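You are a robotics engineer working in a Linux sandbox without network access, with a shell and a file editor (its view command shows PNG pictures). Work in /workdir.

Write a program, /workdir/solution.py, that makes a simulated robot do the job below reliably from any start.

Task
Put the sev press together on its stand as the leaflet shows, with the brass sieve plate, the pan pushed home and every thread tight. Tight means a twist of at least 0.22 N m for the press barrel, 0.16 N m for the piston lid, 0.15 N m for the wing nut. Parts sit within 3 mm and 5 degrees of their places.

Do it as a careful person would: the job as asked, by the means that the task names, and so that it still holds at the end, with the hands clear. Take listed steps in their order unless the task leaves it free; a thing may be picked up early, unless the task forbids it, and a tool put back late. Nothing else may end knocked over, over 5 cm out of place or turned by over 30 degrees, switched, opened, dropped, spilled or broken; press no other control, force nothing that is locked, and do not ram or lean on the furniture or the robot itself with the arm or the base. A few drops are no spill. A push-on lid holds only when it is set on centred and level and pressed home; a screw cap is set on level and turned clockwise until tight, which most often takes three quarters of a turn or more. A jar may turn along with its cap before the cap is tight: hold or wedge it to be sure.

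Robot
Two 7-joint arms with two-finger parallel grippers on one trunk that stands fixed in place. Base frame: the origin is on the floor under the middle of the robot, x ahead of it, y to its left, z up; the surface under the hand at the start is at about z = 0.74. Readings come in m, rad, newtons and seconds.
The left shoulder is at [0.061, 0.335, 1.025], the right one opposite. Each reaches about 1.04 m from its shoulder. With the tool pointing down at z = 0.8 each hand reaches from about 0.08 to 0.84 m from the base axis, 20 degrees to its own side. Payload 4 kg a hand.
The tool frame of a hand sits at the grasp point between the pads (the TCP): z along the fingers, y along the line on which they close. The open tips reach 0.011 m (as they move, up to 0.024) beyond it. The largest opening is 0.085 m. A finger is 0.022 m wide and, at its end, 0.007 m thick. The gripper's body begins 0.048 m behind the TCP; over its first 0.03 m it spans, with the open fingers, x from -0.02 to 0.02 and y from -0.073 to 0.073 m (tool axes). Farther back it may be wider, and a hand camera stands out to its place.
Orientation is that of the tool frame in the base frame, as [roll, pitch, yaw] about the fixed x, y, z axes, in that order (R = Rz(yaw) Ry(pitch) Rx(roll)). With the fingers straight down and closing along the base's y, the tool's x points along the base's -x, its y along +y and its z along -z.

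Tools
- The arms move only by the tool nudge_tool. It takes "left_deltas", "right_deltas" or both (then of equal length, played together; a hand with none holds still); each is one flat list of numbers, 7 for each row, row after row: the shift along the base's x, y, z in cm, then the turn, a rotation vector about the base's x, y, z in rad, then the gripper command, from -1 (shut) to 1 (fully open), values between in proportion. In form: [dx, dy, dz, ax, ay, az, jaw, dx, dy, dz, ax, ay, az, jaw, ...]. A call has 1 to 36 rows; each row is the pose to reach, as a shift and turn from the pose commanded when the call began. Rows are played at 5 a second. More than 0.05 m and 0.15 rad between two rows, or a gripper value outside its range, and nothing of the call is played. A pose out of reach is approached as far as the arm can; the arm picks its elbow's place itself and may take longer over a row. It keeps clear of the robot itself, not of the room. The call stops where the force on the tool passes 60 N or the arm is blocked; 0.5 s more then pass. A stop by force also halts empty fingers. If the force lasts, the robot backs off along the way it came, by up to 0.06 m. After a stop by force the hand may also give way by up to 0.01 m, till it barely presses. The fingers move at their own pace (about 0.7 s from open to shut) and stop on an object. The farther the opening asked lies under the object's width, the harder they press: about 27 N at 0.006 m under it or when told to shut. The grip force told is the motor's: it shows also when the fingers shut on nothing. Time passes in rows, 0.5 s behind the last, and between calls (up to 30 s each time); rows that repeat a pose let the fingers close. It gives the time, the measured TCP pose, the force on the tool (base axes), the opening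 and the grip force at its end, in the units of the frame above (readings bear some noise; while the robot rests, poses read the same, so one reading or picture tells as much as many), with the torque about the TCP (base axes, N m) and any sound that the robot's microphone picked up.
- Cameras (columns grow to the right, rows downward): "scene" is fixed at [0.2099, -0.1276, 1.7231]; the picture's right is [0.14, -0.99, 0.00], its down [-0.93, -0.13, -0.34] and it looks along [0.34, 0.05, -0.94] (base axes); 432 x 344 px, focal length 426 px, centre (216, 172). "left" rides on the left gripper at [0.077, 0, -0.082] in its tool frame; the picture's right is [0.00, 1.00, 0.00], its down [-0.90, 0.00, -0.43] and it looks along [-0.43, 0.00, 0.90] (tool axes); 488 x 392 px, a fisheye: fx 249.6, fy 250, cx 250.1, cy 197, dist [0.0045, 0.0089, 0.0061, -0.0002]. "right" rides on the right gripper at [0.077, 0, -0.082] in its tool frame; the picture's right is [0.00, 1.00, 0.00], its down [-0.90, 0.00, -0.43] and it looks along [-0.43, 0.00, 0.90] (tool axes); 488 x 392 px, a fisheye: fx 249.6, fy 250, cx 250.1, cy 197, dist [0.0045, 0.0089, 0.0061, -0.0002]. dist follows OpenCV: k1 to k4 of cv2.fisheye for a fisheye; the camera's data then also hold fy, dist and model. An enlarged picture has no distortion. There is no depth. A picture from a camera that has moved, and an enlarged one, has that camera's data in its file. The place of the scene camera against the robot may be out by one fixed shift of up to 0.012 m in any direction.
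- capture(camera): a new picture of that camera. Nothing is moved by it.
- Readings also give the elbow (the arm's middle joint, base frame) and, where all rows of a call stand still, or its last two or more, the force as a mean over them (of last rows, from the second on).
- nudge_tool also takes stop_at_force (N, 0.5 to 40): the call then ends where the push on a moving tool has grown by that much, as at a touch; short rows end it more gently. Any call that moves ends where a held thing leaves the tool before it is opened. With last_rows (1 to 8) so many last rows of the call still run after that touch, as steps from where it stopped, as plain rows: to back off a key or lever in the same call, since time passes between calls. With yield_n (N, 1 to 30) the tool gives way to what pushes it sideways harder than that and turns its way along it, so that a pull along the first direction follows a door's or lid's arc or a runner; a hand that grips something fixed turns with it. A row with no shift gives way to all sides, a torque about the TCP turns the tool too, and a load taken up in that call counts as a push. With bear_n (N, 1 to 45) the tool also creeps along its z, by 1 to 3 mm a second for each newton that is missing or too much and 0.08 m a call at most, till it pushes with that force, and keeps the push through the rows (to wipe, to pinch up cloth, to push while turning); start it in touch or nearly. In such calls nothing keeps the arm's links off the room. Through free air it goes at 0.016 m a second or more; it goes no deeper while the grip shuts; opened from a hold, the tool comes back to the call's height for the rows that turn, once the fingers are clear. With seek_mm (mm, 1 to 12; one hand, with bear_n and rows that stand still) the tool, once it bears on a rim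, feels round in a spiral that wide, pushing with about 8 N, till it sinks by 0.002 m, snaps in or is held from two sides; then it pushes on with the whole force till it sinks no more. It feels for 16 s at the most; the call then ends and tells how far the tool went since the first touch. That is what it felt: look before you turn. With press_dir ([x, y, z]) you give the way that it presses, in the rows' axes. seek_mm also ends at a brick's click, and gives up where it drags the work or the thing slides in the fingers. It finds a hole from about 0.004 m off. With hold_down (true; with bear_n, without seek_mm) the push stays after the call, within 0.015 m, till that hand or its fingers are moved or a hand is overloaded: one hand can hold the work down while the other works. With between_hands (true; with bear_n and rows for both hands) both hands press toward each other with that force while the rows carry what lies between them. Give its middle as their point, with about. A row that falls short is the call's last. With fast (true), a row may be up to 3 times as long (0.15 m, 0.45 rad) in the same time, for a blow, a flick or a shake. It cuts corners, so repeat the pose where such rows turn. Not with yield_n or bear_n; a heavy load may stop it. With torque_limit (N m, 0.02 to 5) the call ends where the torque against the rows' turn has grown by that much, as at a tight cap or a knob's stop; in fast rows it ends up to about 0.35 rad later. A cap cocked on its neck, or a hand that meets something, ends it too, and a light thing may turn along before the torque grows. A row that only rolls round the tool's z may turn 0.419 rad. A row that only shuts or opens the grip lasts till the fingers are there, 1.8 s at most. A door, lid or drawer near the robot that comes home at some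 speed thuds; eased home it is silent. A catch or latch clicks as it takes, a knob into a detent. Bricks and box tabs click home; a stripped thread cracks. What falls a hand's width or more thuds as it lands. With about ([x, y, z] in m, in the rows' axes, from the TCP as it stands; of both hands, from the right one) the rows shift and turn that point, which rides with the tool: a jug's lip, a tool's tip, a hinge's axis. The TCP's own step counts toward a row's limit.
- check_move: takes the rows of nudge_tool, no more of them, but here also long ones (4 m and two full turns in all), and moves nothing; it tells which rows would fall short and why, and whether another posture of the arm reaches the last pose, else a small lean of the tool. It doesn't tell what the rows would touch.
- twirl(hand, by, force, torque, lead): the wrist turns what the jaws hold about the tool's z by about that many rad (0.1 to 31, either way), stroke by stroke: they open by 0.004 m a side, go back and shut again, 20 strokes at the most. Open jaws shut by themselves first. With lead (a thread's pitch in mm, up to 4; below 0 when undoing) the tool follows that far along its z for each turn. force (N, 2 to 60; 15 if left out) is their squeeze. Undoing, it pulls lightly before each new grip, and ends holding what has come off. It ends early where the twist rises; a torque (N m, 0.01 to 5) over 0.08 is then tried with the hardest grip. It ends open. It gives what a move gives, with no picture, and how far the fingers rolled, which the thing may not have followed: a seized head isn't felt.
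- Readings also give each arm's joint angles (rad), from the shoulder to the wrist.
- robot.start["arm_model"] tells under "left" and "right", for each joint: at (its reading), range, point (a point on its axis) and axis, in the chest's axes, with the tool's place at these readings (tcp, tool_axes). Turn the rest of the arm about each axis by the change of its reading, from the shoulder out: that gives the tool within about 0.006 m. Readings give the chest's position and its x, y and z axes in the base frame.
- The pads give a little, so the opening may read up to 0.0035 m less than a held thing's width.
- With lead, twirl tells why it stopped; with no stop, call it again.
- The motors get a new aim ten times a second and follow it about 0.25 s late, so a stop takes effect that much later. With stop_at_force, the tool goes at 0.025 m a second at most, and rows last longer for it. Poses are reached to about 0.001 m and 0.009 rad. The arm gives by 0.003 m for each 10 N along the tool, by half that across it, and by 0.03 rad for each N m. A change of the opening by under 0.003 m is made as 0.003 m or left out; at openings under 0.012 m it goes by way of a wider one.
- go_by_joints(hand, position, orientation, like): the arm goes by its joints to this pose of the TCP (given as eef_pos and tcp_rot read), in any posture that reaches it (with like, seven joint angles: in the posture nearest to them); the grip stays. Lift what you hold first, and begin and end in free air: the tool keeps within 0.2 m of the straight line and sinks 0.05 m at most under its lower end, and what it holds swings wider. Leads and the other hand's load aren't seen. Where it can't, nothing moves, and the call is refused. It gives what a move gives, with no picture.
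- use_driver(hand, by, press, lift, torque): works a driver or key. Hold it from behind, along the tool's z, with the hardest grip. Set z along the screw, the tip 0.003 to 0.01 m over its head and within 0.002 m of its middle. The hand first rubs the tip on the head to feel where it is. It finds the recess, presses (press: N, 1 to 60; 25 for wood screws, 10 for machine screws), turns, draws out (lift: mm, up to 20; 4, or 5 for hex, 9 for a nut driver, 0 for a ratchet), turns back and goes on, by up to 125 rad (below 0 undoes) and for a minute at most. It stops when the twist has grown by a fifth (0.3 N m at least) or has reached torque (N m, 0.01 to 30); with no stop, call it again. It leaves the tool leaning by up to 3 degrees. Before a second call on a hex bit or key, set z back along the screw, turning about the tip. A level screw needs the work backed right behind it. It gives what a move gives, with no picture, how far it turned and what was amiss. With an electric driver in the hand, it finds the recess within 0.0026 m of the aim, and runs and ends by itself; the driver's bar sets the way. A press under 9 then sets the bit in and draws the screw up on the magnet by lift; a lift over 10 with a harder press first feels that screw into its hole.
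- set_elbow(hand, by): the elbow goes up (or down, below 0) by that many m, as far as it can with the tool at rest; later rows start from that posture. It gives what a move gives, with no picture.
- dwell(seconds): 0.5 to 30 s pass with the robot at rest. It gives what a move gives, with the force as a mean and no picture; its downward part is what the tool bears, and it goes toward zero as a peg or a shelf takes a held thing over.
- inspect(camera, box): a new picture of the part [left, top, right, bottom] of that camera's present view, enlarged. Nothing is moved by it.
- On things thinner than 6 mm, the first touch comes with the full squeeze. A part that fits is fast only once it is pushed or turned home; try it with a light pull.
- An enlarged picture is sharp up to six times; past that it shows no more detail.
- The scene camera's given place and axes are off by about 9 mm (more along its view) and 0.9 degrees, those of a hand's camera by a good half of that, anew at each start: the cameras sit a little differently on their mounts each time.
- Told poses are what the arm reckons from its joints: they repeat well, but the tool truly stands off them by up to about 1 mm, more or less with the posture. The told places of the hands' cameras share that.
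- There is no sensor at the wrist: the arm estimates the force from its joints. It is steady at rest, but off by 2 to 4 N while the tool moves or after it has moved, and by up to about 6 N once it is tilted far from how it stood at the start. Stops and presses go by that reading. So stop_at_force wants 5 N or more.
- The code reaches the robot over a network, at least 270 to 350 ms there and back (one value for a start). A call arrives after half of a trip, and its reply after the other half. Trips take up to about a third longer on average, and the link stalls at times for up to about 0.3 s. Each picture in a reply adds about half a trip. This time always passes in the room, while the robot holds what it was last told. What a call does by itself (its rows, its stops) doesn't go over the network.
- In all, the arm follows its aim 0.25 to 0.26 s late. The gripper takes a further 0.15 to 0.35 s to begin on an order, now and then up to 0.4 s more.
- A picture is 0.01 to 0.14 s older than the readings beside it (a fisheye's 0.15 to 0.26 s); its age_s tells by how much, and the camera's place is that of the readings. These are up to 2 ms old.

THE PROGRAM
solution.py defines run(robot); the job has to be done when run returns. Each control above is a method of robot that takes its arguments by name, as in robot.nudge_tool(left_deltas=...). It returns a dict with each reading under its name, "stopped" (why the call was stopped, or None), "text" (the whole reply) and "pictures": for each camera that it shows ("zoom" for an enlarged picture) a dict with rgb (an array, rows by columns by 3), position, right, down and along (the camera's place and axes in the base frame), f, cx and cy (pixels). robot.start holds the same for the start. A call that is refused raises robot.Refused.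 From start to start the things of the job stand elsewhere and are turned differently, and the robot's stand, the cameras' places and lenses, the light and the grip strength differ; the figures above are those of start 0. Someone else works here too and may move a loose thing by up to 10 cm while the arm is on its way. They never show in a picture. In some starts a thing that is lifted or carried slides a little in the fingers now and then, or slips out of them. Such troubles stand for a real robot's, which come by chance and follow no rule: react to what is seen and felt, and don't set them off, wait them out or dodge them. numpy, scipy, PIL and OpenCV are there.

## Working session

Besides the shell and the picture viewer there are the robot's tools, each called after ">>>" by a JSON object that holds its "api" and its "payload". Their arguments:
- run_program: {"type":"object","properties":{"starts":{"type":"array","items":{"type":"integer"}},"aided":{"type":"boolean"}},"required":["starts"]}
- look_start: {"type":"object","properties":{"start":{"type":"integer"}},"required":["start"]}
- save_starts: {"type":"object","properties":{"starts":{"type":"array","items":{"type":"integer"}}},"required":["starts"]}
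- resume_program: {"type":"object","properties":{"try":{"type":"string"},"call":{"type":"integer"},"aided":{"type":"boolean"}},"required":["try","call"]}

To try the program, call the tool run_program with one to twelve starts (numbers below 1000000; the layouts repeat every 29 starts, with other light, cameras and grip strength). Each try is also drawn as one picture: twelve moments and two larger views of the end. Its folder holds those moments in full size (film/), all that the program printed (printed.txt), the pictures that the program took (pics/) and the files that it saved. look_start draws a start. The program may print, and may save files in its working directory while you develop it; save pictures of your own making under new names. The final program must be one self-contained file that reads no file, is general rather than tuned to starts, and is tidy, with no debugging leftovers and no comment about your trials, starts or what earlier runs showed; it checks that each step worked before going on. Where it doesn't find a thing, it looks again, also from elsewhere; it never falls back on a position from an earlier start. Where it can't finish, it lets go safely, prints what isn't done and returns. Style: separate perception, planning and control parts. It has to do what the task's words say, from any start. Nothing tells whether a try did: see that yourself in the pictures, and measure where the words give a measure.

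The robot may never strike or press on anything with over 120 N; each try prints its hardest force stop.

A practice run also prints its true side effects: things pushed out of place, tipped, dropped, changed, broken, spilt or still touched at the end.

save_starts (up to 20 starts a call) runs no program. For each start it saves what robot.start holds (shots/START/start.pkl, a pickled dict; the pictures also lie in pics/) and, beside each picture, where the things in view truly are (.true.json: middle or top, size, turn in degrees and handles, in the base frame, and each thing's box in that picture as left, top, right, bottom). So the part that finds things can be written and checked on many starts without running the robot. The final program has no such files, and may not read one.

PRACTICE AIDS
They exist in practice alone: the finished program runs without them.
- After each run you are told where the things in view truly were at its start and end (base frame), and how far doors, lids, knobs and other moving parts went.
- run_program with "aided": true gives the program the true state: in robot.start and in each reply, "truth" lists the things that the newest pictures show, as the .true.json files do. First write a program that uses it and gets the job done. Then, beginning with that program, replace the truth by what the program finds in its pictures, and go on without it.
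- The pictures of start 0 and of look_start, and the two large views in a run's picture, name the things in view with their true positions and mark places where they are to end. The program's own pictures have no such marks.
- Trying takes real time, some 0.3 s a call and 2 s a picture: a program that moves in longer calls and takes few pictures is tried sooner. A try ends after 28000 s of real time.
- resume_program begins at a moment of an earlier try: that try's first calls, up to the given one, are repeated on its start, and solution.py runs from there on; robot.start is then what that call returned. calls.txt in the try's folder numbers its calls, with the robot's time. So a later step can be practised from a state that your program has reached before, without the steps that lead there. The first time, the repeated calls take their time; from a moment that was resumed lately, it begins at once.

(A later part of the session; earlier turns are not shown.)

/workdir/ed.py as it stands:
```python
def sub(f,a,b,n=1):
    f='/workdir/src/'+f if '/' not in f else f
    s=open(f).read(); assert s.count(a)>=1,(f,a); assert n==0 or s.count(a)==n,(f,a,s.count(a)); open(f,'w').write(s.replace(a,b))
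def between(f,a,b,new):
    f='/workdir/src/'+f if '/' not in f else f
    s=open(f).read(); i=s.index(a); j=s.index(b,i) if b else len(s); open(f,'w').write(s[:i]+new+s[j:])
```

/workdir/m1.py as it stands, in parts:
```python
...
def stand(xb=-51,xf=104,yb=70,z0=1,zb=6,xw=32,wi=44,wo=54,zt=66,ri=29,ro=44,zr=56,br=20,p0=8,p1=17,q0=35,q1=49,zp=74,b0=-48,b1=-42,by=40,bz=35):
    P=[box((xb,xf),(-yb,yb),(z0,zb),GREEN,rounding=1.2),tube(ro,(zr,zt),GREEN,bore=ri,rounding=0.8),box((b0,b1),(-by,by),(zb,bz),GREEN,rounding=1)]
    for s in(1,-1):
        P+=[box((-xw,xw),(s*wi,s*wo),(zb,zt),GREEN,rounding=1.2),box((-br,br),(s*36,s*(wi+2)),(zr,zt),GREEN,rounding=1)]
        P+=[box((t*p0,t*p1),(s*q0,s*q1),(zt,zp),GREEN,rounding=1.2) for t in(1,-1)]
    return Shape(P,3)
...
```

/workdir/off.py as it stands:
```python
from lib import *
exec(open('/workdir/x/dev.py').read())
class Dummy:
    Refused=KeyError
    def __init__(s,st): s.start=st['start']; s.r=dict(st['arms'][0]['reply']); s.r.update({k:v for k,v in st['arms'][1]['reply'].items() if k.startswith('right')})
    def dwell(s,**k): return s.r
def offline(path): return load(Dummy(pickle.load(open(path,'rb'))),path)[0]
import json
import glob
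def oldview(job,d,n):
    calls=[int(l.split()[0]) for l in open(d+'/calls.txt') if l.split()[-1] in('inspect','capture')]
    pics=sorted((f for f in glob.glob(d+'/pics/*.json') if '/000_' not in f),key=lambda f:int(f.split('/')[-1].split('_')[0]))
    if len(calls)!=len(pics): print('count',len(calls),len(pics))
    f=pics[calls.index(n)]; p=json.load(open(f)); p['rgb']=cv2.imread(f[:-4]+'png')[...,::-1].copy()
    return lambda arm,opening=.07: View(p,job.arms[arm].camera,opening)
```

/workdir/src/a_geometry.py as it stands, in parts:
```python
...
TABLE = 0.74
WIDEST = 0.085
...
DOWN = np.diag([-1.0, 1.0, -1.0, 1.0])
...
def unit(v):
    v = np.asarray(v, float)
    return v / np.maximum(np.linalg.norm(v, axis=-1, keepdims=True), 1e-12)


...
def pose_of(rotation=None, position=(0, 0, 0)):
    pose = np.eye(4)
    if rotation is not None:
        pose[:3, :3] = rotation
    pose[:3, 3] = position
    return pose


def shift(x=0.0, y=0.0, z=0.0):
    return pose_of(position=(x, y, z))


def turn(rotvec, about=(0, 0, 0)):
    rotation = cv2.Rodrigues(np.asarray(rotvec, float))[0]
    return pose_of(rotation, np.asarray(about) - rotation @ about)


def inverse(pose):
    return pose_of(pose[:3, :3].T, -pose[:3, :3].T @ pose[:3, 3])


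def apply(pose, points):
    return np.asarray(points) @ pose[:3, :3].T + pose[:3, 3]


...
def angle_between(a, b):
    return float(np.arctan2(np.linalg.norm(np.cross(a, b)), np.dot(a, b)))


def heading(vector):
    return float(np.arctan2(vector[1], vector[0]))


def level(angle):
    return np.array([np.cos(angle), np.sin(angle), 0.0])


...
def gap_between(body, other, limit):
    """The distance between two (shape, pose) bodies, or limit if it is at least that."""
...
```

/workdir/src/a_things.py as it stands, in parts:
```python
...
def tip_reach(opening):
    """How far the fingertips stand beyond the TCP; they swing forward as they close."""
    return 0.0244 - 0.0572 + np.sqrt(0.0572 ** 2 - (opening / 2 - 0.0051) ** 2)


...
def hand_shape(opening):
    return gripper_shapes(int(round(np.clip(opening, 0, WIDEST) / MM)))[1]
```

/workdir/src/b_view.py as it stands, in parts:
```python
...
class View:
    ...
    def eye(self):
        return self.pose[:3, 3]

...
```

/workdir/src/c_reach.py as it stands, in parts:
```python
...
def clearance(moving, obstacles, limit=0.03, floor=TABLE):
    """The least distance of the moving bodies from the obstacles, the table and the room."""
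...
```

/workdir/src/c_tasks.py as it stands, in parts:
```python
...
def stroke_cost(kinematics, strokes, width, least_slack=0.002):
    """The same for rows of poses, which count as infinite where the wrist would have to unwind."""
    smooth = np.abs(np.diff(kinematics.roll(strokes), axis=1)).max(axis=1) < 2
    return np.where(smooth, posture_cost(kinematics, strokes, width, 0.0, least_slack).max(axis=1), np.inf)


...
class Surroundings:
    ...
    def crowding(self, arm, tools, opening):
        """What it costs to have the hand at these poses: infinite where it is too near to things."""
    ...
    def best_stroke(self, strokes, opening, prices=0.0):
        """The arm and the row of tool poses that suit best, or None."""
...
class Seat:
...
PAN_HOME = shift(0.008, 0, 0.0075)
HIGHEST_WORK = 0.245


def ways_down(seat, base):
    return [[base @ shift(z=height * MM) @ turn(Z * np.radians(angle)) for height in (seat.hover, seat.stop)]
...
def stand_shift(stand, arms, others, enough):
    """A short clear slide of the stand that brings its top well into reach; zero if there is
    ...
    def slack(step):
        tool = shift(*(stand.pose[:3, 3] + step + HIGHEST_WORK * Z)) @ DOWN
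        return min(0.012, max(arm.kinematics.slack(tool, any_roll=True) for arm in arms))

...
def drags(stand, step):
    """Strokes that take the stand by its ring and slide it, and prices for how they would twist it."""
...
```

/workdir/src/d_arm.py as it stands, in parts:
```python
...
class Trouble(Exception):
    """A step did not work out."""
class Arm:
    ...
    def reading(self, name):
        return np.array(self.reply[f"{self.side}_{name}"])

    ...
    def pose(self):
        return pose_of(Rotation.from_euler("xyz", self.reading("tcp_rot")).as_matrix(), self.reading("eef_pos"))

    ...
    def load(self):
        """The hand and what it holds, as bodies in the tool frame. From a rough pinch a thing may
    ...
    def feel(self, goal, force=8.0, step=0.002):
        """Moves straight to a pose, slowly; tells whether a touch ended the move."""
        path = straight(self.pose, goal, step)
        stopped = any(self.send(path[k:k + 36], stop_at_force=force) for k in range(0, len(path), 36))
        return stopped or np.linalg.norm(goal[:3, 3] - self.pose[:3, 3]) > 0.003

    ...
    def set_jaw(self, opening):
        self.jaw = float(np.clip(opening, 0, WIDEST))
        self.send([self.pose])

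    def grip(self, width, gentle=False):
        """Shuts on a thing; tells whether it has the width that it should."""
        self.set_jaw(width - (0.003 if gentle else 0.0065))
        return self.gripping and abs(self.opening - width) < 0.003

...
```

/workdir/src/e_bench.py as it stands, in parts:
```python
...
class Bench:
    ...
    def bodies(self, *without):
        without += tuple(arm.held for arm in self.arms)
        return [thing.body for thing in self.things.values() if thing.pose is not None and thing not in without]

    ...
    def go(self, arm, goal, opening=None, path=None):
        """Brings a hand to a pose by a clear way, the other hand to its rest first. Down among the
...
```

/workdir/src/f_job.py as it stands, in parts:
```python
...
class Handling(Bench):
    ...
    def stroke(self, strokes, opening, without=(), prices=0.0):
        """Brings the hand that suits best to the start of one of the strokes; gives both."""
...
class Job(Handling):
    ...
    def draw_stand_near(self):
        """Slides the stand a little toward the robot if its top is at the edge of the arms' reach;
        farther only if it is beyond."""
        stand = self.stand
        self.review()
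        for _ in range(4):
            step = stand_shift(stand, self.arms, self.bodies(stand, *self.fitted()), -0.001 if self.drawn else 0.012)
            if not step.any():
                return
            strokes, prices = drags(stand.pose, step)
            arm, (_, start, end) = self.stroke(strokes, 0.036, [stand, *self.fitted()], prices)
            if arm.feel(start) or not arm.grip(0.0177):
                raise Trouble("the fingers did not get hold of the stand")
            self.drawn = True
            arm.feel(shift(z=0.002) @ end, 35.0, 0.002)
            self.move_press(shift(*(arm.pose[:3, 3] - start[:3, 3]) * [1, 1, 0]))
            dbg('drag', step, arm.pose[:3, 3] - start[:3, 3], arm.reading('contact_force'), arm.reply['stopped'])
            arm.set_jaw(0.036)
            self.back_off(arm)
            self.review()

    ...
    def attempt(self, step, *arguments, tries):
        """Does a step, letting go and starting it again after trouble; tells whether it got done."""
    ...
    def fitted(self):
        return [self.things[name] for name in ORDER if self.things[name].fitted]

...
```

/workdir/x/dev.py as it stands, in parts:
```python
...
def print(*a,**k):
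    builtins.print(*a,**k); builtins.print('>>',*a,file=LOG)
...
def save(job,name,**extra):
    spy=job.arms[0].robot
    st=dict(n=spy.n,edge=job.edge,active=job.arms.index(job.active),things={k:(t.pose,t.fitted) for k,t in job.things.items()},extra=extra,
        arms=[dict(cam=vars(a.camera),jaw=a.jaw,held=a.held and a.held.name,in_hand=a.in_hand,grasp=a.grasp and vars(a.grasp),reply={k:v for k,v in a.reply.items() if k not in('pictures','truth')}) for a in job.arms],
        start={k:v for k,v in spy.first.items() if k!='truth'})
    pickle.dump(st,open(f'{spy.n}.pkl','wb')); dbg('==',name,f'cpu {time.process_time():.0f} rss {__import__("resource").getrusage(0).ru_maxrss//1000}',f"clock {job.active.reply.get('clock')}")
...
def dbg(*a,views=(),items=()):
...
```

```bash
cd /workdir && cat src/d_arm.py && cat src/a_things.py && cat runs/068_start108/printed.txt | head -80
```

```text
# ======================================================================================
# Control
# ======================================================================================

class Trouble(Exception):
    """A step did not work out."""


class Arm:
    """One arm with its gripper and its camera."""

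    def __init__(self, robot, side):
        self.robot, self.side = robot, side
        self.reply = robot.start
        self.kinematics = Kinematics(robot.start["arm_model"][side], robot.start["chest position"])
        self.camera = Camera()
        self.overview = View(robot.start["pictures"][side], self.camera)
        self.jaw = WIDEST
        self.held = None
        self.in_hand = None
        self.grasp = None
        place = np.array([0.42, 0.38 * self.kinematics.outward, 1.06])
        self.rest = shift(*place) @ turn(Z * np.pi) @ DOWN

    def call(self, control, **arguments):
        try:
            return getattr(self.robot, control)(**arguments)
        except self.robot.Refused as refusal:
            raise Trouble(f"{control} was refused: {refusal}") from None

    def reading(self, name):
        return np.array(self.reply[f"{self.side}_{name}"])

    @property
    def pose(self):
        return pose_of(Rotation.from_euler("xyz", self.reading("tcp_rot")).as_matrix(), self.reading("eef_pos"))

    @property
    def opening(self):
        return float(self.reading("opening"))

    @property
    def twist(self):
        """The torque against a clockwise turn of the tool."""
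        return float(-self.reading("ft_torque") @ self.pose[:3, 2])

    @property
    def load(self):
        """The hand and what it holds, as bodies in the tool frame. From a rough pinch a thing may
        swing down until it hangs."""
        bodies = [(hand_shape(self.opening), np.eye(4))]
        if self.held:
            bodies.append((self.held.shape, self.in_hand))
        if self.held and self.grasp.rough:
            pinch = (tip_reach(self.opening) - 0.01) * Z
            x, _, z = apply(self.in_hand, self.held.shape.centre) - pinch
            bodies.append((self.held.shape, turn(-Y * np.arctan2(x, max(z, 0.01)), pinch) @ self.in_hand))
        return bodies

    @property
    def gripping(self):
        """Whether something keeps the fingers from closing as far as they were told to."""
        return self.opening > self.jaw + 0.0015

    def send(self, path, **options):
        """Plays up to 36 poses as one call and returns why it stopped early, if it did."""
        start = self.pose
        jaw = float(np.clip(2 * self.jaw / WIDEST - 1, -1, 1))
        rows = [[*(100 * (pose[:3, 3] - start[:3, 3])), *rotvec_between(start, pose), jaw] for pose in path]
        self.reply = self.call("nudge_tool", **{f"{self.side}_deltas": np.ravel(rows).tolist()}, **options)
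        return self.reply["stopped"]

    def is_at(self, goal):
        return (np.linalg.norm(goal[:3, 3] - self.pose[:3, 3]) < 0.008
                and np.linalg.norm(rotvec_between(goal, self.pose)) < 0.04)

    def follow(self, path, **options):
        """Moves along a path through free air."""
        while len(path):
            turns = [np.linalg.norm(rotvec_between(self.pose, pose)) for pose in path[:36]]
            count = max(1, int(np.argmax(np.append(turns, np.pi) > 1.9)))
            stopped = self.send(path[:count], **options)
            if stopped:
                raise Trouble(f"the {self.side} arm was stopped: {stopped}")
            goal, path = path[count - 1], path[count:]
            if not self.is_at(goal):
                self.send(straight(self.pose, goal, 0.005)[:36], stop_at_force=15)
            if not self.is_at(goal):
                dbg('short', goal[:3, 3], self.pose[:3, 3], rotvec_between(goal, self.pose), self.reading('joint angles'), self.reading('contact_force'), self.reply['text'][-200:])
                if np.linalg.norm(self.reading("contact_force")) < 10:
                    self.kinematics.barred.append(self.kinematics.wrist(goal))
                raise Trouble(f"the {self.side} arm fell short")
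            self.raise_elbow()

    def slide(self, goal, step=0.01):
        self.follow(straight(self.pose, goal, step))

    def feel(self, goal, force=8.0, step=0.002):
        """Moves straight to a pose, slowly; tells whether a touch ended the move."""
        path = straight(self.pose, goal, step)
        stopped = any(self.send(path[k:k + 36], stop_at_force=force) for k in range(0, len(path), 36))
        return stopped or np.linalg.norm(goal[:3, 3] - self.pose[:3, 3]) > 0.003

    def resting_twist(self):
        self.reply = self.call("dwell", seconds=1.0)
        return self.twist

    def seek(self):
        """Feels round in a spiral until what the hand holds sinks into its seat."""
        self.send([self.pose] * 2, bear_n=9, seek_mm=4, press_dir=[0, 0, -1])

    def spin(self, start, angle, step=0.14, pitch=0.0, **options):
        """Turns the tool about the axis of a pose, following a thread; gives the pose that it has
        come to on that axis, and whether the turn was stopped."""
        def turned(by):
            return start @ shift(z=pitch * by / (2 * np.pi)) @ turn(Z * by)

        count = int(abs(angle) / step) + 1
        for angles in np.array_split(np.linspace(0, angle, count + 1)[1:], int(abs(angle) / 1.7) + 1):
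            if self.send([turned(by) for by in angles], **options):
                return turned(angles[-1] + heading((inverse(turned(angles[-1])) @ self.pose)[:, 0])), True
        return turned(angle), False

    def tighten(self, tool, torque, idle):
        """Turns on in small steps until the twist has risen over the idle one by the torque; gives
        the pose come to and whether it has."""
        twists = [0.0] * 3
        while self.kinematics.roll(tool) < 2.6 and np.mean(twists[-3:]) < torque:
            if len(twists) > 12 and np.mean(twists[-5:]) < torque / 4:
                break
            tool = self.spin(tool, 0.06)[0]
            twists.append(self.twist - idle)
        dbg('tighten', np.round(twists[3:], 2).tolist(), idle)
        return tool, np.mean(twists[-3:]) >= torque

    def twirl(self, angle, torque, pitch):
        """Screws what lies between the fingers; gives the angle turned and whether it is tight."""
        self.reply = self.call("twirl", hand=self.side, by=angle, force=20, torque=torque, lead=np.sign(angle) * pitch)
        self.jaw = self.opening
        reason = self.reply["stopped"] or ""
        slipped_at = re.search(r"too hard.* ([\d.]+) N m", reason)
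        tight = "torque asked for" in reason or bool(slipped_at) and float(slipped_at[1]) > 0.8 * torque
        return abs(self.reply["fingers rolled"]), tight

    def raise_elbow(self):
        top = self.kinematics.posture(self.pose)[0]
        if np.linalg.norm(top - self.reading("elbow")) > 0.05:
            self.reply = self.call("set_elbow", hand=self.side, by=0.3)

    def unwind(self, pose):
        """Goes to a pose in free air by the joints, into the posture that the plans count on."""
        angles = Rotation.from_matrix(pose[:3, :3]).as_euler("xyz")
        self.reply = self.call("go_by_joints", hand=self.side, position=pose[:3, 3].tolist(),
                               orientation=angles.tolist(), like=self.kinematics.joints(pose))

    def set_jaw(self, opening):
        self.jaw = float(np.clip(opening, 0, WIDEST))
        self.send([self.pose])

    def grip(self, width, gentle=False):
        """Shuts on a thing; tells whether it has the width that it should."""
        self.set_jaw(width - (0.003 if gentle else 0.0065))
        return self.gripping and abs(self.opening - width) < 0.003

    def picture(self, point=None, radius=0.0):
        """A view from the hand's camera: all of it, or enlarged on a ball round a point."""
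        if point is None:
            picture = self.call("capture", camera=self.side)["pictures"][self.side]
        else:
            point = apply(self.overview.tool @ inverse(self.pose), point)
            size = self.overview.size
            half = np.clip(radius * self.overview.pixels_per_metre(point), size[0] / 12, size[1] / 2 - 1)
            middle = np.clip(self.overview.project(point), half, size - half)
            window = np.round(np.concatenate([middle - half, middle + half])).astype(int).tolist()
            picture = self.call("inspect", camera=self.side, box=window)["pictures"]["zoom"]
        if not self.camera.count:
            self.camera.balance(picture["rgb"])
        self.camera.compare(picture, self.pose)
        return View(picture, self.camera, self.opening)


def stand_shape():
    prisms = [box((-50, 105), (-70, 70), (3, 7.5), GREEN, rounding=1.2),
              box((20, 30), (-5, 5), (0, 3), GREEN),
              tube(45, (55.7, 66), GREEN, bore=29.4, rounding=0.8),
              box((-48.8, -42.2), (-41.7, 41.7), (7.5, 28.5), GREEN, rounding=1.0)]
    for side in (1, -1):
        prisms += [box((-29.7, 29.7), (side * 42.2, side * 53.7), (7.5, 66), GREEN, rounding=1.2),
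                   box((-22.3, 22.3), (side * 36, side * 44), (55.7, 66), GREEN, rounding=1.0)]
        prisms += [box((end * 6.7, end * 14.9), (side * 33, side * 50), (66, 74.1), GREEN, rounding=1.2)
                   for end in (1, -1)]
    return Shape(prisms, 3.0)


def pan_shape():
    inner = rectangle((-48.7, 48.7), (-39.2, 39.2), 7.2)
    return Shape([Prism(rectangle((-50, 50), (-40.5, 40.5), 8.5), (3, 18), STEEL, inner, rounding=0.3),
                  Prism(rectangle((-49, 49), (-39.5, 39.5), 7.5), (0, 3.2), STEEL, rounding=3.0),
                  box((50, 53.4), (-13, 13), (6.4, 42), STEEL)], 2.5)


def cup_shape():
    lugs = [box((side * 27, side * 42.8), (-5.9, 5.9), (10, 17.9), BRASS, rounding=0.6) for side in (1, -1)]
    return Shape([tube(29.05, (7, 24), BRASS, bore=25.8, rounding=0.8),
                  tube(28.7, (0, 8), BRASS, bore=19)] + lugs)


def plate_shape(material):
    return Shape([tube(24.7, (0, 2.7), material, rounding=0.8)], 1.5)


def barrel_shape():
    return Shape([tube(25, (0, 75), BRASS, bore=22.5, rounding=0.8)])


def board_shape(half, fittings=()):
    return Shape([box((-half, half), (-half, half), (0, 10), WOOD, rounding=1.0), *fittings], 5.0)


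def railed_board_shape():
    return board_shape(100, [box((-66, -54), (5, 85), (10, 17), WOOD), tube(2.8, (10, 17), WOOD, centre=(-60, -60))])


def leaflet_shape():
    lean = turn(Y * 0.47)
    return Shape([box((-2, 0), (-210, 210), (0, 297), PAPER, frame=lean)], 6.0)


def spindle_prisms():
    """The top of the lid's spindle: the collar, the square for the crank and the stud for the nut."""
    return [tube(9, (54.9, 58), STEEL),
            box((-3.9, 3.9), (-3.9, 3.9), (58, 67.4), STEEL, rounding=0.2),
            tube(3, (67.4, 79.5), STEEL, rounding=1.2)]


def lid_shape():
    return Shape([tube(21, (0, 9), STEEL, rounding=1.5),
                  tube(29.7, (5.8, 21.5), BRASS, rounding=1.5),
                  tube(10.1, (21.5, 30.6), BRASS, rounding=0.8),
                  tube(6.1, (30.6, 54.9), STEEL), *spindle_prisms()], 1.5)


def crank_shape():
    hole = rectangle((-4.7, 4.7), (-4.7, 4.7))
    return Shape([box((-9.8, 9.8), (-9.8, 9.8), (0, 11), STEEL, hole=hole),
                  box((9, 69.8), (-6.5, 6.5), (0, 5.2), STEEL),
                  tube(8.7, (8, 38.3), RED, centre=(62, 0), rounding=4.0)], 1.5)


def nut_shape():
    wing = [(7, 2.4), (17, 8.4), (17.8, 20.8), (11.2, 20.8), (7, 12.4)]
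    wings = [Prism(wing, (-2, 2), BRASS, frame=turn(Z * side) @ turn(X * np.pi / 2)) for side in (0, np.pi)]
    return Shape([tube(7.6, (0, 11.7), BRASS, bore=3.1, rounding=0.8)] + wings, 1.0)


@dataclass(eq=False)
class Thing:
    """A thing on the table. match is the agreement with pictures that a true pose reaches; folds
    counts its like turns about z (0: round); tilts are the turns from upright in which it can
    rest (degrees, about x and then about its own z); lift is how high above the table it may rest;
    from a tilt of rock it rights itself."""
    name: str
    shape: Shape
    colour: int
    match: float
    folds: int = 1
    tilts: tuple = ()
    lift: float = 0.02
    rock: float = 0.0
    pose: np.ndarray = None
    fitted: bool = False

    @property
    def body(self):
        return self.shape, self.pose

    @property
    def centre(self):
        return apply(self.pose, self.shape.centre)

    def rests(self):
        """Each way to rest on z = 0 over the origin, with the share of a turn after which it repeats."""
        rests = []
        for tilt, roll in np.radians(((0, 0), *self.tilts)):
            pose = turn(X * tilt) @ turn(Z * roll) @ shift(*-self.shape.centre)
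            turns = 1 if abs(pose[2, 2]) < 0.999 else 1 / self.folds if self.folds else 0
            rests.append((shift(z=-self.shape.lowest(pose)) @ pose, turns))
        return rests

    def twins(self, pose):
        """The poses that the thing's symmetry makes the same as this one."""
        if not self.folds:
            pose = pose @ turn(Z * (heading(pose[2]) - np.pi / 2))
        count = self.folds or 24
        return np.array([pose @ turn(Z * 2 * np.pi * k / count) for k in range(count)])

    def turn_between(self, a, b):
        """The least turn between two poses, allowing for the thing's symmetry."""
        tilt = swing(a[:3, 2], b[:3, 2])
        spin = heading((inverse(turn(tilt) @ a) @ b)[:3, 0])
        return np.hypot(np.linalg.norm(tilt), wrap(spin, 2 * np.pi / self.folds) if self.folds else 0)


def press_things():
    return [Thing("stand", stand_shape(), GREEN, 0.40, lift=0),
            Thing("large board", board_shape(110), WOOD, 0.40, 4, lift=0),
            Thing("small board", railed_board_shape(), WOOD, 0.40, 4, lift=0),
            Thing("leaflet", leaflet_shape(), PAPER, 0.35, lift=0),
            Thing("pan", pan_shape(), STEEL, 0.41),
            Thing("cup", cup_shape(), BRASS, 0.48, 2, ((180, 0), (90, 0)), rock=1.15),
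            Thing("sieve plate", plate_shape(BRASS), BRASS, 0.57, 0),
            Thing("slot plate", plate_shape(STEEL), STEEL, 0.60, 0),
            Thing("barrel", barrel_shape(), BRASS, 0.39, 0, ((90, 0), (180, 0))),
            Thing("crank", crank_shape(), RED, 0.39, 1, ((90, 0), (-90, 0))),
            Thing("lid", lid_shape(), BRASS, 0.37, 0, ((90, 0), (115, 0))),
            Thing("wing nut", nut_shape(), BRASS, 0.47, 2, ((90, 18), (90, -18), (120, 0), (180, 0)), rock=0.45)]


def tip_reach(opening):
    """How far the fingertips stand beyond the TCP; they swing forward as they close."""
    return 0.0244 - 0.0572 + np.sqrt(0.0572 ** 2 - (opening / 2 - 0.0051) ** 2)


def pad_prisms(opening):
    half, tip = opening / 2 / MM, tip_reach(opening) / MM
    face = rectangle((-11, 11), (tip - 37.5, tip), 3.0)
    return [Prism(face, sorted((side * half, side * (half + 6.7))), BLACK, frame=turn(X * np.pi / 2), rounding=0.3)
            for side in (1, -1)]


@functools.lru_cache(maxsize=None)
def gripper_shapes(millimetres):
    half, tip = millimetres / 2, tip_reach(millimetres * MM) / MM
    fingers = pad_prisms(millimetres * MM) + [box((-20, 20), (-30, 30), (-85, -48), BLACK)]
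    link = [(half + 1, tip - 39), (7, -62), (7, -85), (60 + half / 4, -92 + (42 - half) / 2.2),
            (61 + half / 4, -72 + (42 - half) / 2.2), (half + 33, tip - 38), (half + 14, tip - 36)]
    link = cv2.convexHull(np.float32(link))[:, 0]
    for side in (1, -1):
        fingers += [box((-7.5, 7.5), (side * (half + 6), side * (half + 14)), (tip - 40, tip - 6), BLACK),
                    Prism(link, (-19.5, 19.5), BLACK, frame=turn(Z * side * np.pi / 2) @ turn(X * np.pi / 2))]
    wrist = [Prism(circle(43, sides=12), (-140, -78), BLACK),
             Prism(circle(56, sides=12), (-310, -138), BLACK),
             box((-63, -36), (-29, 29), (-135, -78), BLACK),
             box((36, 88), (-52, 52), (-176, -131), BLACK),
             box((-20, 20), (-20, 20), (-34, 3), BLACK, frame=shift(0.077, 0, -0.079) @ turn(-Y * 0.445))]
    return Shape(fingers, 6.0), Shape(fingers + wrist, 6.0)


def finger_shape(opening):
    """The part of the hand that its own camera sees."""
    return gripper_shapes(int(round(np.clip(opening, 0, WIDEST) / MM)))[0]


def hand_shape(opening):
    return gripper_shapes(int(round(np.clip(opening, 0, WIDEST) / MM)))[1]


Looking for the stand.
Trouble: no hand can get there.
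Trouble: no hand can get there.
Trouble: no hand can get there.
Trouble: no hand can get there.
Trouble: no hand can get there.
Trouble: no hand can get there.
Trouble: no hand can get there.
Trouble: no hand can get there.
Trouble: no hand can get there.
Trouble: no hand can get there.
Trouble: no hand can get there.
Trouble: no hand can get there.
Trouble: no hand can get there.
Trouble: no hand can get there.
Trouble: no hand can get there.
Trouble: no hand can get there.
Trouble: no hand can get there.
Trouble: no hand can get there.
Trouble: no hand can get there.
Trouble: no hand can get there.
Trouble: no hand can get there.
Trouble: no hand can get there.
Trouble: no hand can get there.
Trouble: no hand can get there.
Trouble: no hand can get there.
Trouble: no hand can get there.
Trouble: no hand can get there.
Trouble: no hand can get there.
Not done: sieve plate, barrel, lid, crank, wing nut.
```

```bash
cd /workdir && ls runs/068_start108 | head -20; ls runs/068_start108/pics | wc -l; sed -n 90,135p runs/068_start108/calls.txt; cat > t26.py <<'E'
from off import *
job=offline('/workdir/runs/069_start108/83.pkl')
for k,t in job.things.items(): print(k,t.pose[:3,3].round(3),np.degrees(heading(t.pose[:,0])).round())
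st=job.stand
st.pose=shift(0.776,-0.026,st.pose[2,3])@pose_of(st.pose[:3,:3])
print(st.pose)
others=job.bodies(st)
print('clear',clearance([st.body],others,floor=0))
for arm in job.arms:
    for h in (0.076,0.1,0.15,0.2,0.245):
        print(arm.side,h,arm.kinematics.slack(shift(*(st.pose[:3,3]+h*Z))@DOWN,any_roll=True))
step=stand_shift(st,job.arms,others,0.012); print(step)
s,p=drags(st.pose,step)
room=job.room(st)
for arm in job.arms:
    print(stroke_cost(arm.kinematics,np.array(s),0.036,-0.003),[round(room.crowding(arm,k,0.036),2) for k in s], arm.kinematics.slack(np.array(s)).min(axis=1))
E
python t26.py
```

```text
calls.txt
film
film.png
pics
printed.txt
solution.py
262
90 264.2 s inspect
91 268.6 s nudge_tool
92 268.9 s inspect
93 276.3 s nudge_tool
94 276.6 s inspect
95 281.6 s nudge_tool
96 282.9 s set_elbow
97 283.2 s inspect
98 286.4 s nudge_tool
99 288.1 s set_elbow
100 288.4 s capture
101 292.6 s nudge_tool
102 292.9 s capture
103 297.6 s nudge_tool
104 301.4 s nudge_tool
105 303.1 s set_elbow
106 303.4 s capture
107 306.1 s nudge_tool
108 306.4 s capture
109 311.4 s nudge_tool
110 311.7 s inspect
111 316.6 s nudge_tool
112 321.3 s nudge_tool
113 321.6 s inspect
114 324.1 s nudge_tool
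115 325.4 s nudge_tool
116 325.7 s inspect
117 330.1 s nudge_tool
118 333.1 s nudge_tool
119 333.4 s inspect
120 335.7 s nudge_tool
121 340.0 s nudge_tool
122 343.9 s nudge_tool
123 344.2 s inspect
124 348.1 s nudge_tool
125 348.4 s inspect
126 353.9 s nudge_tool
127 358.4 s nudge_tool
128 358.7 s capture
129 359.9 s nudge_tool
130 360.2 s inspect
131 365.8 s nudge_tool
132 367.4 s nudge_tool
133 369.4 s nudge_tool
134 373.4 s nudge_tool
135 376.8 s nudge_tool
stand [ 0.712 -0.055  0.74 ] -89.0
large board [0.716 0.17  0.74 ] -0.0
small board [ 0.706 -0.279  0.74 ] -0.0
leaflet [ 0.888 -0.022  0.743] -3.0
pan [0.761 0.225 0.75 ] 180.0
cup [0.608 0.074 0.748] 123.0
sieve plate [0.706 0.11  0.759] 3.0
slot plate [0.781 0.11  0.759] -11.0
barrel [ 0.698 -0.185  0.775] -135.0
crank [ 0.715 -0.321  0.75 ] -84.0
lid [ 0.796 -0.264  0.78 ] -1.0
wing nut [ 0.647 -0.423  0.748] -103.0
[[ 0.0123  0.9999  0.0001  0.776 ]
 [-0.9999  0.0123  0.0022 -0.026 ]
 [ 0.0022 -0.0001  1.      0.7398]
 [ 0.      0.      0.      1.    ]]
clear 0.03
left 0.076 -0.08179089235554182
left 0.1 -0.0851293904220477
left 0.15 -0.09430399553288515
left 0.2 -0.10639214836859434
left 0.245 -0.11965971863400571
right 0.076 -0.06014114983686769
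right 0.1 -0.06357146060782992
right 0.15 -0.07299435974786561
right 0.2 -0.0854009448455042
right 0.245 -0.09900710739837704
[-0.0441 -0.0213  0.    ]
[inf inf inf inf inf inf inf inf inf inf inf inf] [0.0, 0.0, 0.0, 0.0, 0.0, 0.0, 0.0, 0.0, 0.0, 0.0, 0.0, 0.0] [-0.1043 -0.1043 -0.1158 -0.1158 -0.0895 -0.0895 -0.0718 -0.0718 -0.0869 -0.0869 -0.0596 -0.0596]
[inf inf inf inf inf inf inf inf inf inf inf inf] [0.0, 0.0, 0.0, 0.0, 0.0, 0.0, 0.0, 0.0, 0.0, 0.0, 0.0, 0.0] [-0.0538 -0.0538 -0.0691 -0.0691 -0.0408 -0.0408 -0.0808 -0.0808 -0.0932 -0.0932 -0.0658 -0.0658]
```

```bash
cd /workdir && python - <<'E'
import json,glob
rows=[]
for s in range(29):
    fs=glob.glob(f'shots/{s}/pics/*scene*.true.json')
    if not fs: continue
    d=json.load(open(fs[0])); d=d if isinstance(d,list) else d.get('things',d)
    for t in d:
        if 'stand' in t['name'] or 'leaflet' in t['name']: print(s,t['name'],t.get('centre') or t.get('middle'),t.get('yaw'),end=' | ')
    print()
E
cat ed.py build.py; grep -n "drag\|draw_stand" src/*.py
```

```text
0 press stand [0.583, -0.035, 0.777] -85.0 | 
1 press stand [0.652, -0.059, 0.777] 17.0 | 
2 press stand [0.642, 0.049, 0.777] -112.0 | 
3 press stand [0.642, 0.105, 0.777] -13.0 | 
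4 press stand [0.671, 0.031, 0.777] 92.0 | 4 press leaflet [0.907, 0.095, 0.873] -90.0 | 
5 press stand [0.586, -0.045, 0.777] -102.0 | 
6 press stand [0.561, 0.063, 0.777] 81.0 | 6 press leaflet [0.884, -0.028, 0.873] -94.0 | 
7 press stand [0.697, -0.066, 0.777] -14.0 | 
8 press stand [0.612, -0.074, 0.777] -76.0 | 
9 press stand [0.683, -0.105, 0.777] -84.0 | 
10 press stand [0.591, -0.114, 0.777] 89.0 | 
11 press stand [0.655, -0.01, 0.777] -78.0 | 
12 press stand [0.643, 0.044, 0.777] 123.0 | 
13 press stand [0.625, 0.042, 0.777] -113.0 | 
14 press stand [0.675, -0.006, 0.777] 120.0 | 14 press leaflet [0.897, -0.056, 0.873] -89.0 | 
15 press stand [0.579, 0.054, 0.777] -91.0 | 
16 press stand [0.639, 0.008, 0.777] -92.0 | 
17 press stand [0.703, 0.045, 0.777] 100.0 | 
18 press stand [0.65, -0.065, 0.777] -22.0 | 18 press leaflet [0.888, -0.03, 0.873] -91.0 | 
19 press stand [0.69, -0.108, 0.777] 8.0 | 
20 press stand [0.62, 0.088, 0.777] -21.0 | 
21 press stand [0.712, -0.082, 0.777] 1.0 | 
22 press stand [0.642, 0.044, 0.777] -95.0 | 
23 press stand [0.554, -0.017, 0.777] -96.0 | 
24 press stand [0.652, 0.081, 0.777] -97.0 | 
25 press stand [0.682, -0.067, 0.777] -83.0 | 
26 press stand [0.658, 0.005, 0.777] 171.0 | 26 press leaflet [0.873, 0.01, 0.873] -93.0 | 
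27 press stand [0.626, 0.093, 0.777] 104.0 | 
28 press stand [0.651, 0.09, 0.777] -90.0 | 
def sub(f,a,b,n=1):
    f='/workdir/src/'+f if '/' not in f else f
    s=open(f).read(); assert s.count(a)>=1,(f,a); assert n==0 or s.count(a)==n,(f,a,s.count(a)); open(f,'w').write(s.replace(a,b))
def between(f,a,b,new):
    f='/workdir/src/'+f if '/' not in f else f
    s=open(f).read(); i=s.index(a); j=s.index(b,i) if b else len(s); open(f,'w').write(s[:i]+new+s[j:])
import sys,glob,re
src=''.join(open(p).read() for p in sorted(glob.glob('/workdir/src/*.py')))
if len(sys.argv)==1: src=''.join(l for l in src.splitlines(True) if not re.match(r'\s*dbg[.(]',l))
for tail in sys.argv[1:]: src+='\n\n'+open(tail).read()
open('/workdir/solution.py','w').write(src)
print(len(src.splitlines()),'lines')
src/c_tasks.py:407:def drags(stand, step):
src/f_job.py:186:    def draw_stand_near(self):
src/f_job.py:195:            strokes, prices = drags(stand.pose, step)
src/f_job.py:202:            dbg('drag', step, arm.pose[:3, 3] - start[:3, 3], arm.reading('contact_force'), arm.reply['stopped'])
src/f_job.py:437:            self.attempt(self.draw_stand_near, tries=2)
```

```bash
cd /workdir && python - <<'E'
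from ed import *
between('c_tasks.py','def drags(stand, step):',None,'''def drags(stand, step):
    """Strokes that take the stand by its ring, or by ring and post, and slide it; with prices for
    leaning and for how they would twist it."""
    strokes, prices = [], []
    for bearing, lean, flip in itertools.product((0, 25, -25, 180, 155, -155, 90, -90), DRAG_LEANS, (1, -1)):
        angle, over_post = np.radians(bearing), abs(bearing) == 90
        hold = (0.0398 if over_post else 0.0362 - 0.004 * abs(lean)) * level(angle) + 0.061 * Z
        tool = (stand @ shift(*hold) @ turn(level(angle) * lean) @ turn(Z * (angle + flip * np.pi / 2)) @ DOWN
                @ shift(z=-0.015 - 0.005 * abs(lean)))
        strokes.append([tool @ shift(z=-0.04), tool, shift(*step) @ tool])
        twist = np.cross(apply(stand, hold) - apply(stand, 0.02 * X), unit(step))[2]
        prices.append(20 * abs(twist) + 3 * abs(lean) + over_post)
    return strokes, np.array(prices)


''')
sub('c_tasks.py','HIGHEST_WORK = 0.245\n','HIGHEST_WORK = 0.245\nDRAG_LEANS = (0, 0.3, -0.3, 0.55, -0.55, 0.75, -0.75)\nDRAG_OPENING = 0.044\n')
E
python build.py x/dev.py; cat > t26.py <<'E'
from off import *
job=offline('/workdir/runs/069_start108/83.pkl')
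st=job.stand
s,p=drags(np.eye(4),X*-.04)
pan=(job.things['pan'].shape,PAN_HOME)
k=0
for b in (0, 25, -25, 180, 155, -155, 90, -90):
  for lean in DRAG_LEANS:
    for f in (1,-1):
      t=s[k][1]; k+=1
      x,y,z=apply(inverse(t),st.shape.points).T
      under=(np.abs(x)<.011)&(z<tip_reach(.02))&(z>tip_reach(.02)-.0375)&(np.abs(y)<.022)
      if f==1 and lean>=0: print(b,lean,[round(1e3*gap_between((hand_shape(o),t),(st.shape,np.eye(4)),.02),1) for o in (.036,.044)], round(1e3*gap_between((hand_shape(.044),t),pan,.02),1),'y',(y[under].min()*1e3).round(1),(y[under].max()*1e3).round(1), 'closed',round(1e3*gap_between((hand_shape(np.ptp(y[under])+.003),t@shift(y=(y[under].min()+y[under].max())/2)),(st.shape,np.eye(4)),.02),1))
E
python t26.py
```

```text
2618 lines
0 0 [6.7, 9.0] 4.7 y -8.8 8.6 closed 0.8
0 0.3 [6.2, 8.2] 3.9 y -10.0 8.7 closed 1.6
0 0.55 [3.3, 3.7] 3.4 y -11.0 9.1 closed 1.2
0 0.75 [-2.1, -1.8] 3.0 y -11.8 10.0 closed -3.0
25 0 [6.2, 8.4] 4.7 y -8.6 8.4 closed 0.8
25 0.3 [5.6, 9.0] 4.1 y -9.8 7.8 closed 1.2
25 0.55 [3.2, 3.3] 4.0 y -10.8 8.1 closed 0.3
25 0.75 [-2.6, -2.1] 3.9 y -11.6 10.6 closed -2.5
-25 0 [6.2, 8.4] 4.7 y -8.6 8.4 closed 0.8
-25 0.3 [6.2, 8.2] 7.7 y -9.8 8.2 closed 1.4
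-25 0.55 [3.0, 3.9] 9.2 y -10.8 8.7 closed 1.1
-25 0.75 [-2.4, -0.6] 10.8 y -11.6 12.5 closed -2.2
180 0 [6.7, 9.0] 20.0 y -8.8 8.6 closed 0.8
180 0.3 [6.2, 8.2] 20.0 y -10.0 8.7 closed 1.6
180 0.55 [3.3, 4.0] 20.0 y -11.0 9.1 closed 1.2
180 0.75 [-2.1, -1.8] 20.0 y -11.8 10.0 closed -3.0
155 0 [6.2, 8.4] 20.0 y -8.6 8.4 closed 0.8
155 0.3 [6.2, 8.2] 20.0 y -9.8 8.2 closed 1.4
155 0.55 [3.0, 3.7] 20.0 y -10.8 8.7 closed 1.1
155 0.75 [-2.4, -0.9] 20.0 y -11.6 11.3 closed -2.3
-155 0 [6.2, 8.4] 20.0 y -8.6 8.4 closed 0.8
-155 0.3 [5.6, 8.8] 20.0 y -9.8 7.8 closed 0.6
-155 0.55 [2.8, 3.5] 20.0 y -10.8 8.1 closed 0.3
-155 0.75 [-2.6, -2.1] 20.0 y -11.6 10.6 closed -2.5
90 0 [3.9, 6.2] 20.0 y -13.9 11.8 closed 0.6
90 0.3 [3.4, 5.8] 20.0 y -13.9 12.9 closed 1.3
90 0.55 [2.2, 4.5] 20.0 y -13.9 14.1 closed 0.4
90 0.75 [0.5, 2.4] 20.0 y -13.9 17.5 closed 1.1
-90 0 [3.9, 6.2] 20.0 y -13.9 11.8 closed 0.6
-90 0.3 [3.4, 5.8] 20.0 y -13.9 12.9 closed 1.3
-90 0.55 [2.2, 4.5] 20.0 y -13.9 14.1 closed 0.4
-90 0.75 [0.5, 2.4] 20.0 y -13.9 17.5 closed 1.1
```

```bash
cd /workdir && python - <<'E'
from ed import *
sub('c_tasks.py','(0.0398 if over_post else 0.0362 - 0.004 * abs(lean))','(0.0362 + 0.0043 * over_post - 0.002 * abs(lean))')
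sub('c_tasks.py',', 0.75, -0.75)\nDRAG',')\nDRAG')
sub('f_job.py','''self.stroke(strokes, 0.036, [stand, *self.fitted()], prices)
            if arm.feel(start) or not arm.grip(0.0177):
                raise Trouble("the fingers did not get hold of the stand")
''','''self.stroke(strokes, DRAG_OPENING, [stand, *self.fitted()], prices)
            if not arm.feel(start):
                arm.set_jaw(0.011)
            if not arm.gripping:
                raise Trouble("the fingers did not get hold of the stand")
''')
sub('f_job.py','arm.set_jaw(0.036)','arm.set_jaw(DRAG_OPENING)')
E
python build.py x/dev.py; cat > t26.py <<'E'
from off import *
job=offline('/workdir/runs/069_start108/83.pkl')
st=job.stand
for k,t in job.things.items():
    if k not in('stand',): t.pose=None
def sim(x,y,yaw):
    st.pose=shift(x,y,TABLE)@turn(Z*np.radians(yaw)); out=[]
    for n in range(5):
        step=stand_shift(st,job.arms,[],-0.001 if n else 0.012)
        if not step.any(): break
        s,p=drags(st.pose,step); b=job.room(st).best_stroke(s,DRAG_OPENING,p)
        if b is None: out.append('X'); break
        t=b[1][1]; out.append(f"{b[0].side[0]}{np.degrees(angle_between(t[:3,2],-Z)):.0f}/{np.degrees(heading(apply(inverse(st.pose),apply(t,.015*Z)))):.0f}")
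        st.pose=shift(*step)@st.pose
    return ' '.join(out)+f' {np.hypot(st.pose[0,3]-x,st.pose[1,3]-y)*100:.0f}cm'
for x,y in((.66,0),(.70,0.02),(.74,0),(.776,-.026),(.81,0)):
    print(x,y)
    for yaw in range(-180,180,30): print('  ',yaw,sim(x,y,yaw))
E
python t26.py
```

```text
2620 lines
0.66 0Traceback (most recent call last):
  File "/workdir/t26.py", line 18, in <module>
    for yaw in range(-180,180,30): print('  ',yaw,sim(x,y,yaw))
                                                  ~~~^^^^^^^^^
  File "/workdir/t26.py", line 11, in sim
    s,p=drags(st.pose,step); b=job.room(st).best_stroke(s,DRAG_OPENING,p)
                               ~~~~~~~~~~~~~~~~~~~~~~~~^^^^^^^^^^^^^^^^^^
  File "<string>", line 1340, in best_stroke
  File "<string>", line 1327, in crowding
  File "<string>", line 1083, in clearance
  File "<string>", line 257, in gap_between
  File "<string>", line 57, in inverse
TypeError: 'NoneType' object is not subscriptable
```

```bash
cd /workdir && sed -i "s/if k not in('stand',): t.pose=None/if k not in('stand',): t.pose=shift(3,0,0)/" t26.py && python t26.py
```

```text
0.66 0
   -180 l0/0 3cm
   -150 l0/-25 3cm
   -120 l0/-25 3cm
   -90 r0/-25 3cm
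   -60 r0/25 3cm
   -30 r0/-155 3cm
   0 l0/180 3cm
   30 l0/155 3cm
   60 l0/-25 3cm
   90 l0/25 3cm
   120 r0/25 3cm
   150 r0/25 3cm
0.7 0.02
   -180 l0/-0 5cm
   -150 l0/-25 5cm
   -120 l0/-25 5cm
   -90 r0/-25 5cm
   -60 l0/-155 5cm
   -30 l0/-180 5cm
   0 l0/155 5cm
   30 l0/155 5cm
   60 l0/25 5cm
   90 l0/25 5cm
   120 l0/25 5cm
   150 l0/0 5cm
0.74 0
   -180 l17/-1 r0/-0 10cm
   -150 l17/-1 r0/0 10cm
   -120 l17/-26 r0/-25 10cm
   -90 l17/-26 r0/-25 10cm
   -60 r17/-26 r0/-25 10cm
   -30 r17/-26 r0/-155 10cm
   0 l17/-156 r0/-155 10cm
   30 l17/179 r0/155 10cm
   60 l17/1 r0/155 10cm
   90 l17/-24 l0/25 10cm
   120 r17/26 r0/25 10cm
   150 r17/26 r0/25 10cm
0.776 -0.026
   -180 l17/24 r0/0 r0/0 13cm
   -150 l17/-1 r0/0 r0/-25 13cm
   -120 l17/-26 r0/-25 r0/-25 13cm
   -90 r17/-26 r0/-25 r0/-25 13cm
   -60 r17/-26 r17/24 r0/25 13cm
   -30 r17/-26 r0/-155 r0/-155 13cm
   0 l17/-156 r0/-155 r0/180 13cm
   30 l17/179 r0/180 r0/155 13cm
   60 l17/1 r0/155 r0/25 13cm
   90 l17/-24 l17/-24 r0/25 13cm
   120 r17/26 r0/25 r0/25 13cm
   150 r17/26 r0/25 r0/25 13cm
0.81 0
   -180 l32/23 l17/24 r0/0 15cm
   -150 l17/-1 l17/-1 r0/0 15cm
   -120 l17/-26 l17/-26 r0/-25 15cm
   -90 r17/-1 r17/-26 r0/-25 15cm
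   -60 r17/-26 r17/-26 r0/-25 15cm
   -30 r32/-2 r17/-26 r0/-155 15cm
   0 l32/-157 l17/-156 r0/-155 15cm
   30 l17/179 l17/179 r0/180 15cm
   60 l17/154 l17/1 r0/155 15cm
   90 l17/1 l17/-24 l17/-24 15cm
   120 r17/26 r17/26 r0/25 15cm
   150 r17/1 r17/26 r0/25 15cm
```

```bash
cd /workdir && python - <<'E'
from ed import *
between('c_tasks.py','def drags(stand, step):',None,'''def drags(stand, step):
    """Strokes that take the stand by its ring and slide it, and prices for leaning and for how they
    would twist it."""
    strokes, prices = [], []
    for angle, lean, flip in itertools.product(np.radians((0, 25, -25, 180, 155, -155)), DRAG_LEANS, (1, -1)):
        hold = stand @ shift(*((0.0362 - 0.002 * abs(lean)) * level(angle) + 0.061 * Z)) @ turn(Z * angle)
        tool = hold @ turn(X * lean) @ turn(Z * flip * np.pi / 2) @ DOWN @ shift(z=-0.015 - 0.005 * abs(lean))
        strokes.append([tool @ shift(z=-0.04), tool, shift(*step) @ tool])
        prices.append(20 * abs(np.cross(hold[:3, 3] - apply(stand, 0.02 * X), unit(step))[2]) + 3 * abs(lean))
    return strokes, np.array(prices)


''')
sub('c_tasks.py','DRAG_OPENING = 0.044\n','')
sub('f_job.py','''self.stroke(strokes, DRAG_OPENING, [stand, *self.fitted()], prices)
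            if not arm.feel(start):
                arm.set_jaw(0.011)
            if not arm.gripping:
''','''self.stroke(strokes, 0.036, [stand, *self.fitted()], prices)
            if arm.feel(start) or not arm.grip(0.0177):
''')
sub('f_job.py','arm.set_jaw(DRAG_OPENING)','arm.set_jaw(0.036)')
sub('f_job.py',"arm.reading('contact_force'), arm.reply['stopped'])\n            arm.set_jaw(0.036)","arm.reading('contact_force'), arm.opening, np.degrees(angle_between(start[:3, 2], -Z)), arm.reply['stopped'])\n            arm.set_jaw(0.036)")
E
cat > x/r7.py <<'E'
def run(robot):
    job,_=load(robot,'/workdir/runs/069_start108/83.pkl'); dbg.spy.n=114
    for a in job.arms: a.jaw=WIDEST
    job.active=max(job.arms,key=lambda a:np.linalg.norm((a.pose-a.rest)[:3,3]))
    job.stand.pose=shift(0.776,-0.026,job.stand.pose[2,3])@pose_of(job.stand.pose[:3,:3])
    job.attempt(job.draw_stand_near,tries=2); save(job,'end')
    job.go(job.active,job.active.rest)
E
python build.py x/dev.py x/r7.py; sed -i 's/DRAG_OPENING/0.036/' t26.py; python t26.py | grep -c X
```

```text
2623 lines
0
```

>>> {"api": "resume_program", "payload": {"try": "068_start108", "call": 113, "aided": true}}

```text
start 108: the program ran to its end; ended at 421 s after 39 calls; force stops 0; side effects: none; picture: runs/070_start108/film.png
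truly, at the start (base frame, m): press stand middle [0.712, -0.082, 0.777], turned 1.0 degrees; catch pan middle [0.759, 0.225, 0.771], turned -90.0 degrees; lugged cup middle [0.605, 0.073, 0.76], turned 123.0 degrees; brass sieve plate middle [0.706, 0.11, 0.759], turned -90.0 degrees; crank middle [0.718, -0.352, 0.769], turned -84.0 degrees; press barrel middle [0.724, -0.212, 0.775], turned -121.0 degrees; piston lid middle [0.796, -0.304, 0.779], turned -94.0 degrees; wing nut middle [0.637, -0.421, 0.747], turned -103.0 degrees; barrel board middle [0.706, -0.28, 0.748], turned -90.0 degrees; cup and plate board middle [0.716, 0.17, 0.749], turned -90.0 degrees; steel slot plate middle [0.781, 0.11, 0.759], turned -90.0 degrees
truly, at the end (base frame, m): press stand middle [0.659, -0.094, 0.777], turned -3.0 degrees; catch pan middle [0.759, 0.225, 0.771], turned -90.0 degrees; lugged cup middle [0.605, 0.073, 0.76], turned 123.0 degrees; brass sieve plate middle [0.706, 0.11, 0.759], turned -90.0 degrees; crank middle [0.718, -0.352, 0.769], turned -84.0 degrees; press barrel middle [0.724, -0.212, 0.775], turned -121.0 degrees; piston lid middle [0.796, -0.304, 0.779], turned -94.0 degrees; wing nut middle [0.637, -0.421, 0.747], turned -103.0 degrees; barrel board middle [0.706, -0.28, 0.748], turned -90.0 degrees
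```

```bash
cd /workdir && cut -c1-200 runs/070_start108/log.txt
```

```text
119 examine stand 0.55 at[775 -52 775] tilt0 yaw-93 err[ 0  1 -2] T0,-3 d[-1.7  1.1 -1.4] 3.7deg
125 MOVED press stand [-39. -18.   0.] yaw -3.00 -2.00 tilt 0 0
125 drag [-44.1 -21.3   0. ] [-39.7 -19.6   1.7] [11.   2.6 -2.7] 17.6mm 17.19
131 examine stand 0.48 at[735 -71 776] tilt0 yaw-92 err[-1  0 -1] T0,-2 d[ 0.   0.9 -1.5] 0.7deg
135 MOVED press stand [-42. -21.   0.] yaw -2.00 -3.00 tilt 0 0
135 drag [-44.1 -21.3   0. ] [-41.7 -20.2   0.4] [ 7.3  4.4 -0.5] 17.2mm 0.0mm
141 examine stand 0.43 at[693 -91 776] tilt0 yaw-93 err[-1  1 -1] T0,-3 d[-0.2  0.2 -1.3] 1.2deg
145 MOVED press stand [-35.  -2.   0.] yaw -3.00 -3.00 tilt 0 0
145 drag [-40.   0.   0.] [-35.5  -2.3   0.4] [ 9.8 -0.2 -2.9] 17.2mm 0.0mm
151 examine stand 0.41 at[658 -94 776] tilt0 yaw-93 err[-1  0 -1] T0,-3 d[ 0.5 -0.3 -1.2] 0.4deg
151 == end cpu 3 rss 168 clock 416.1
```

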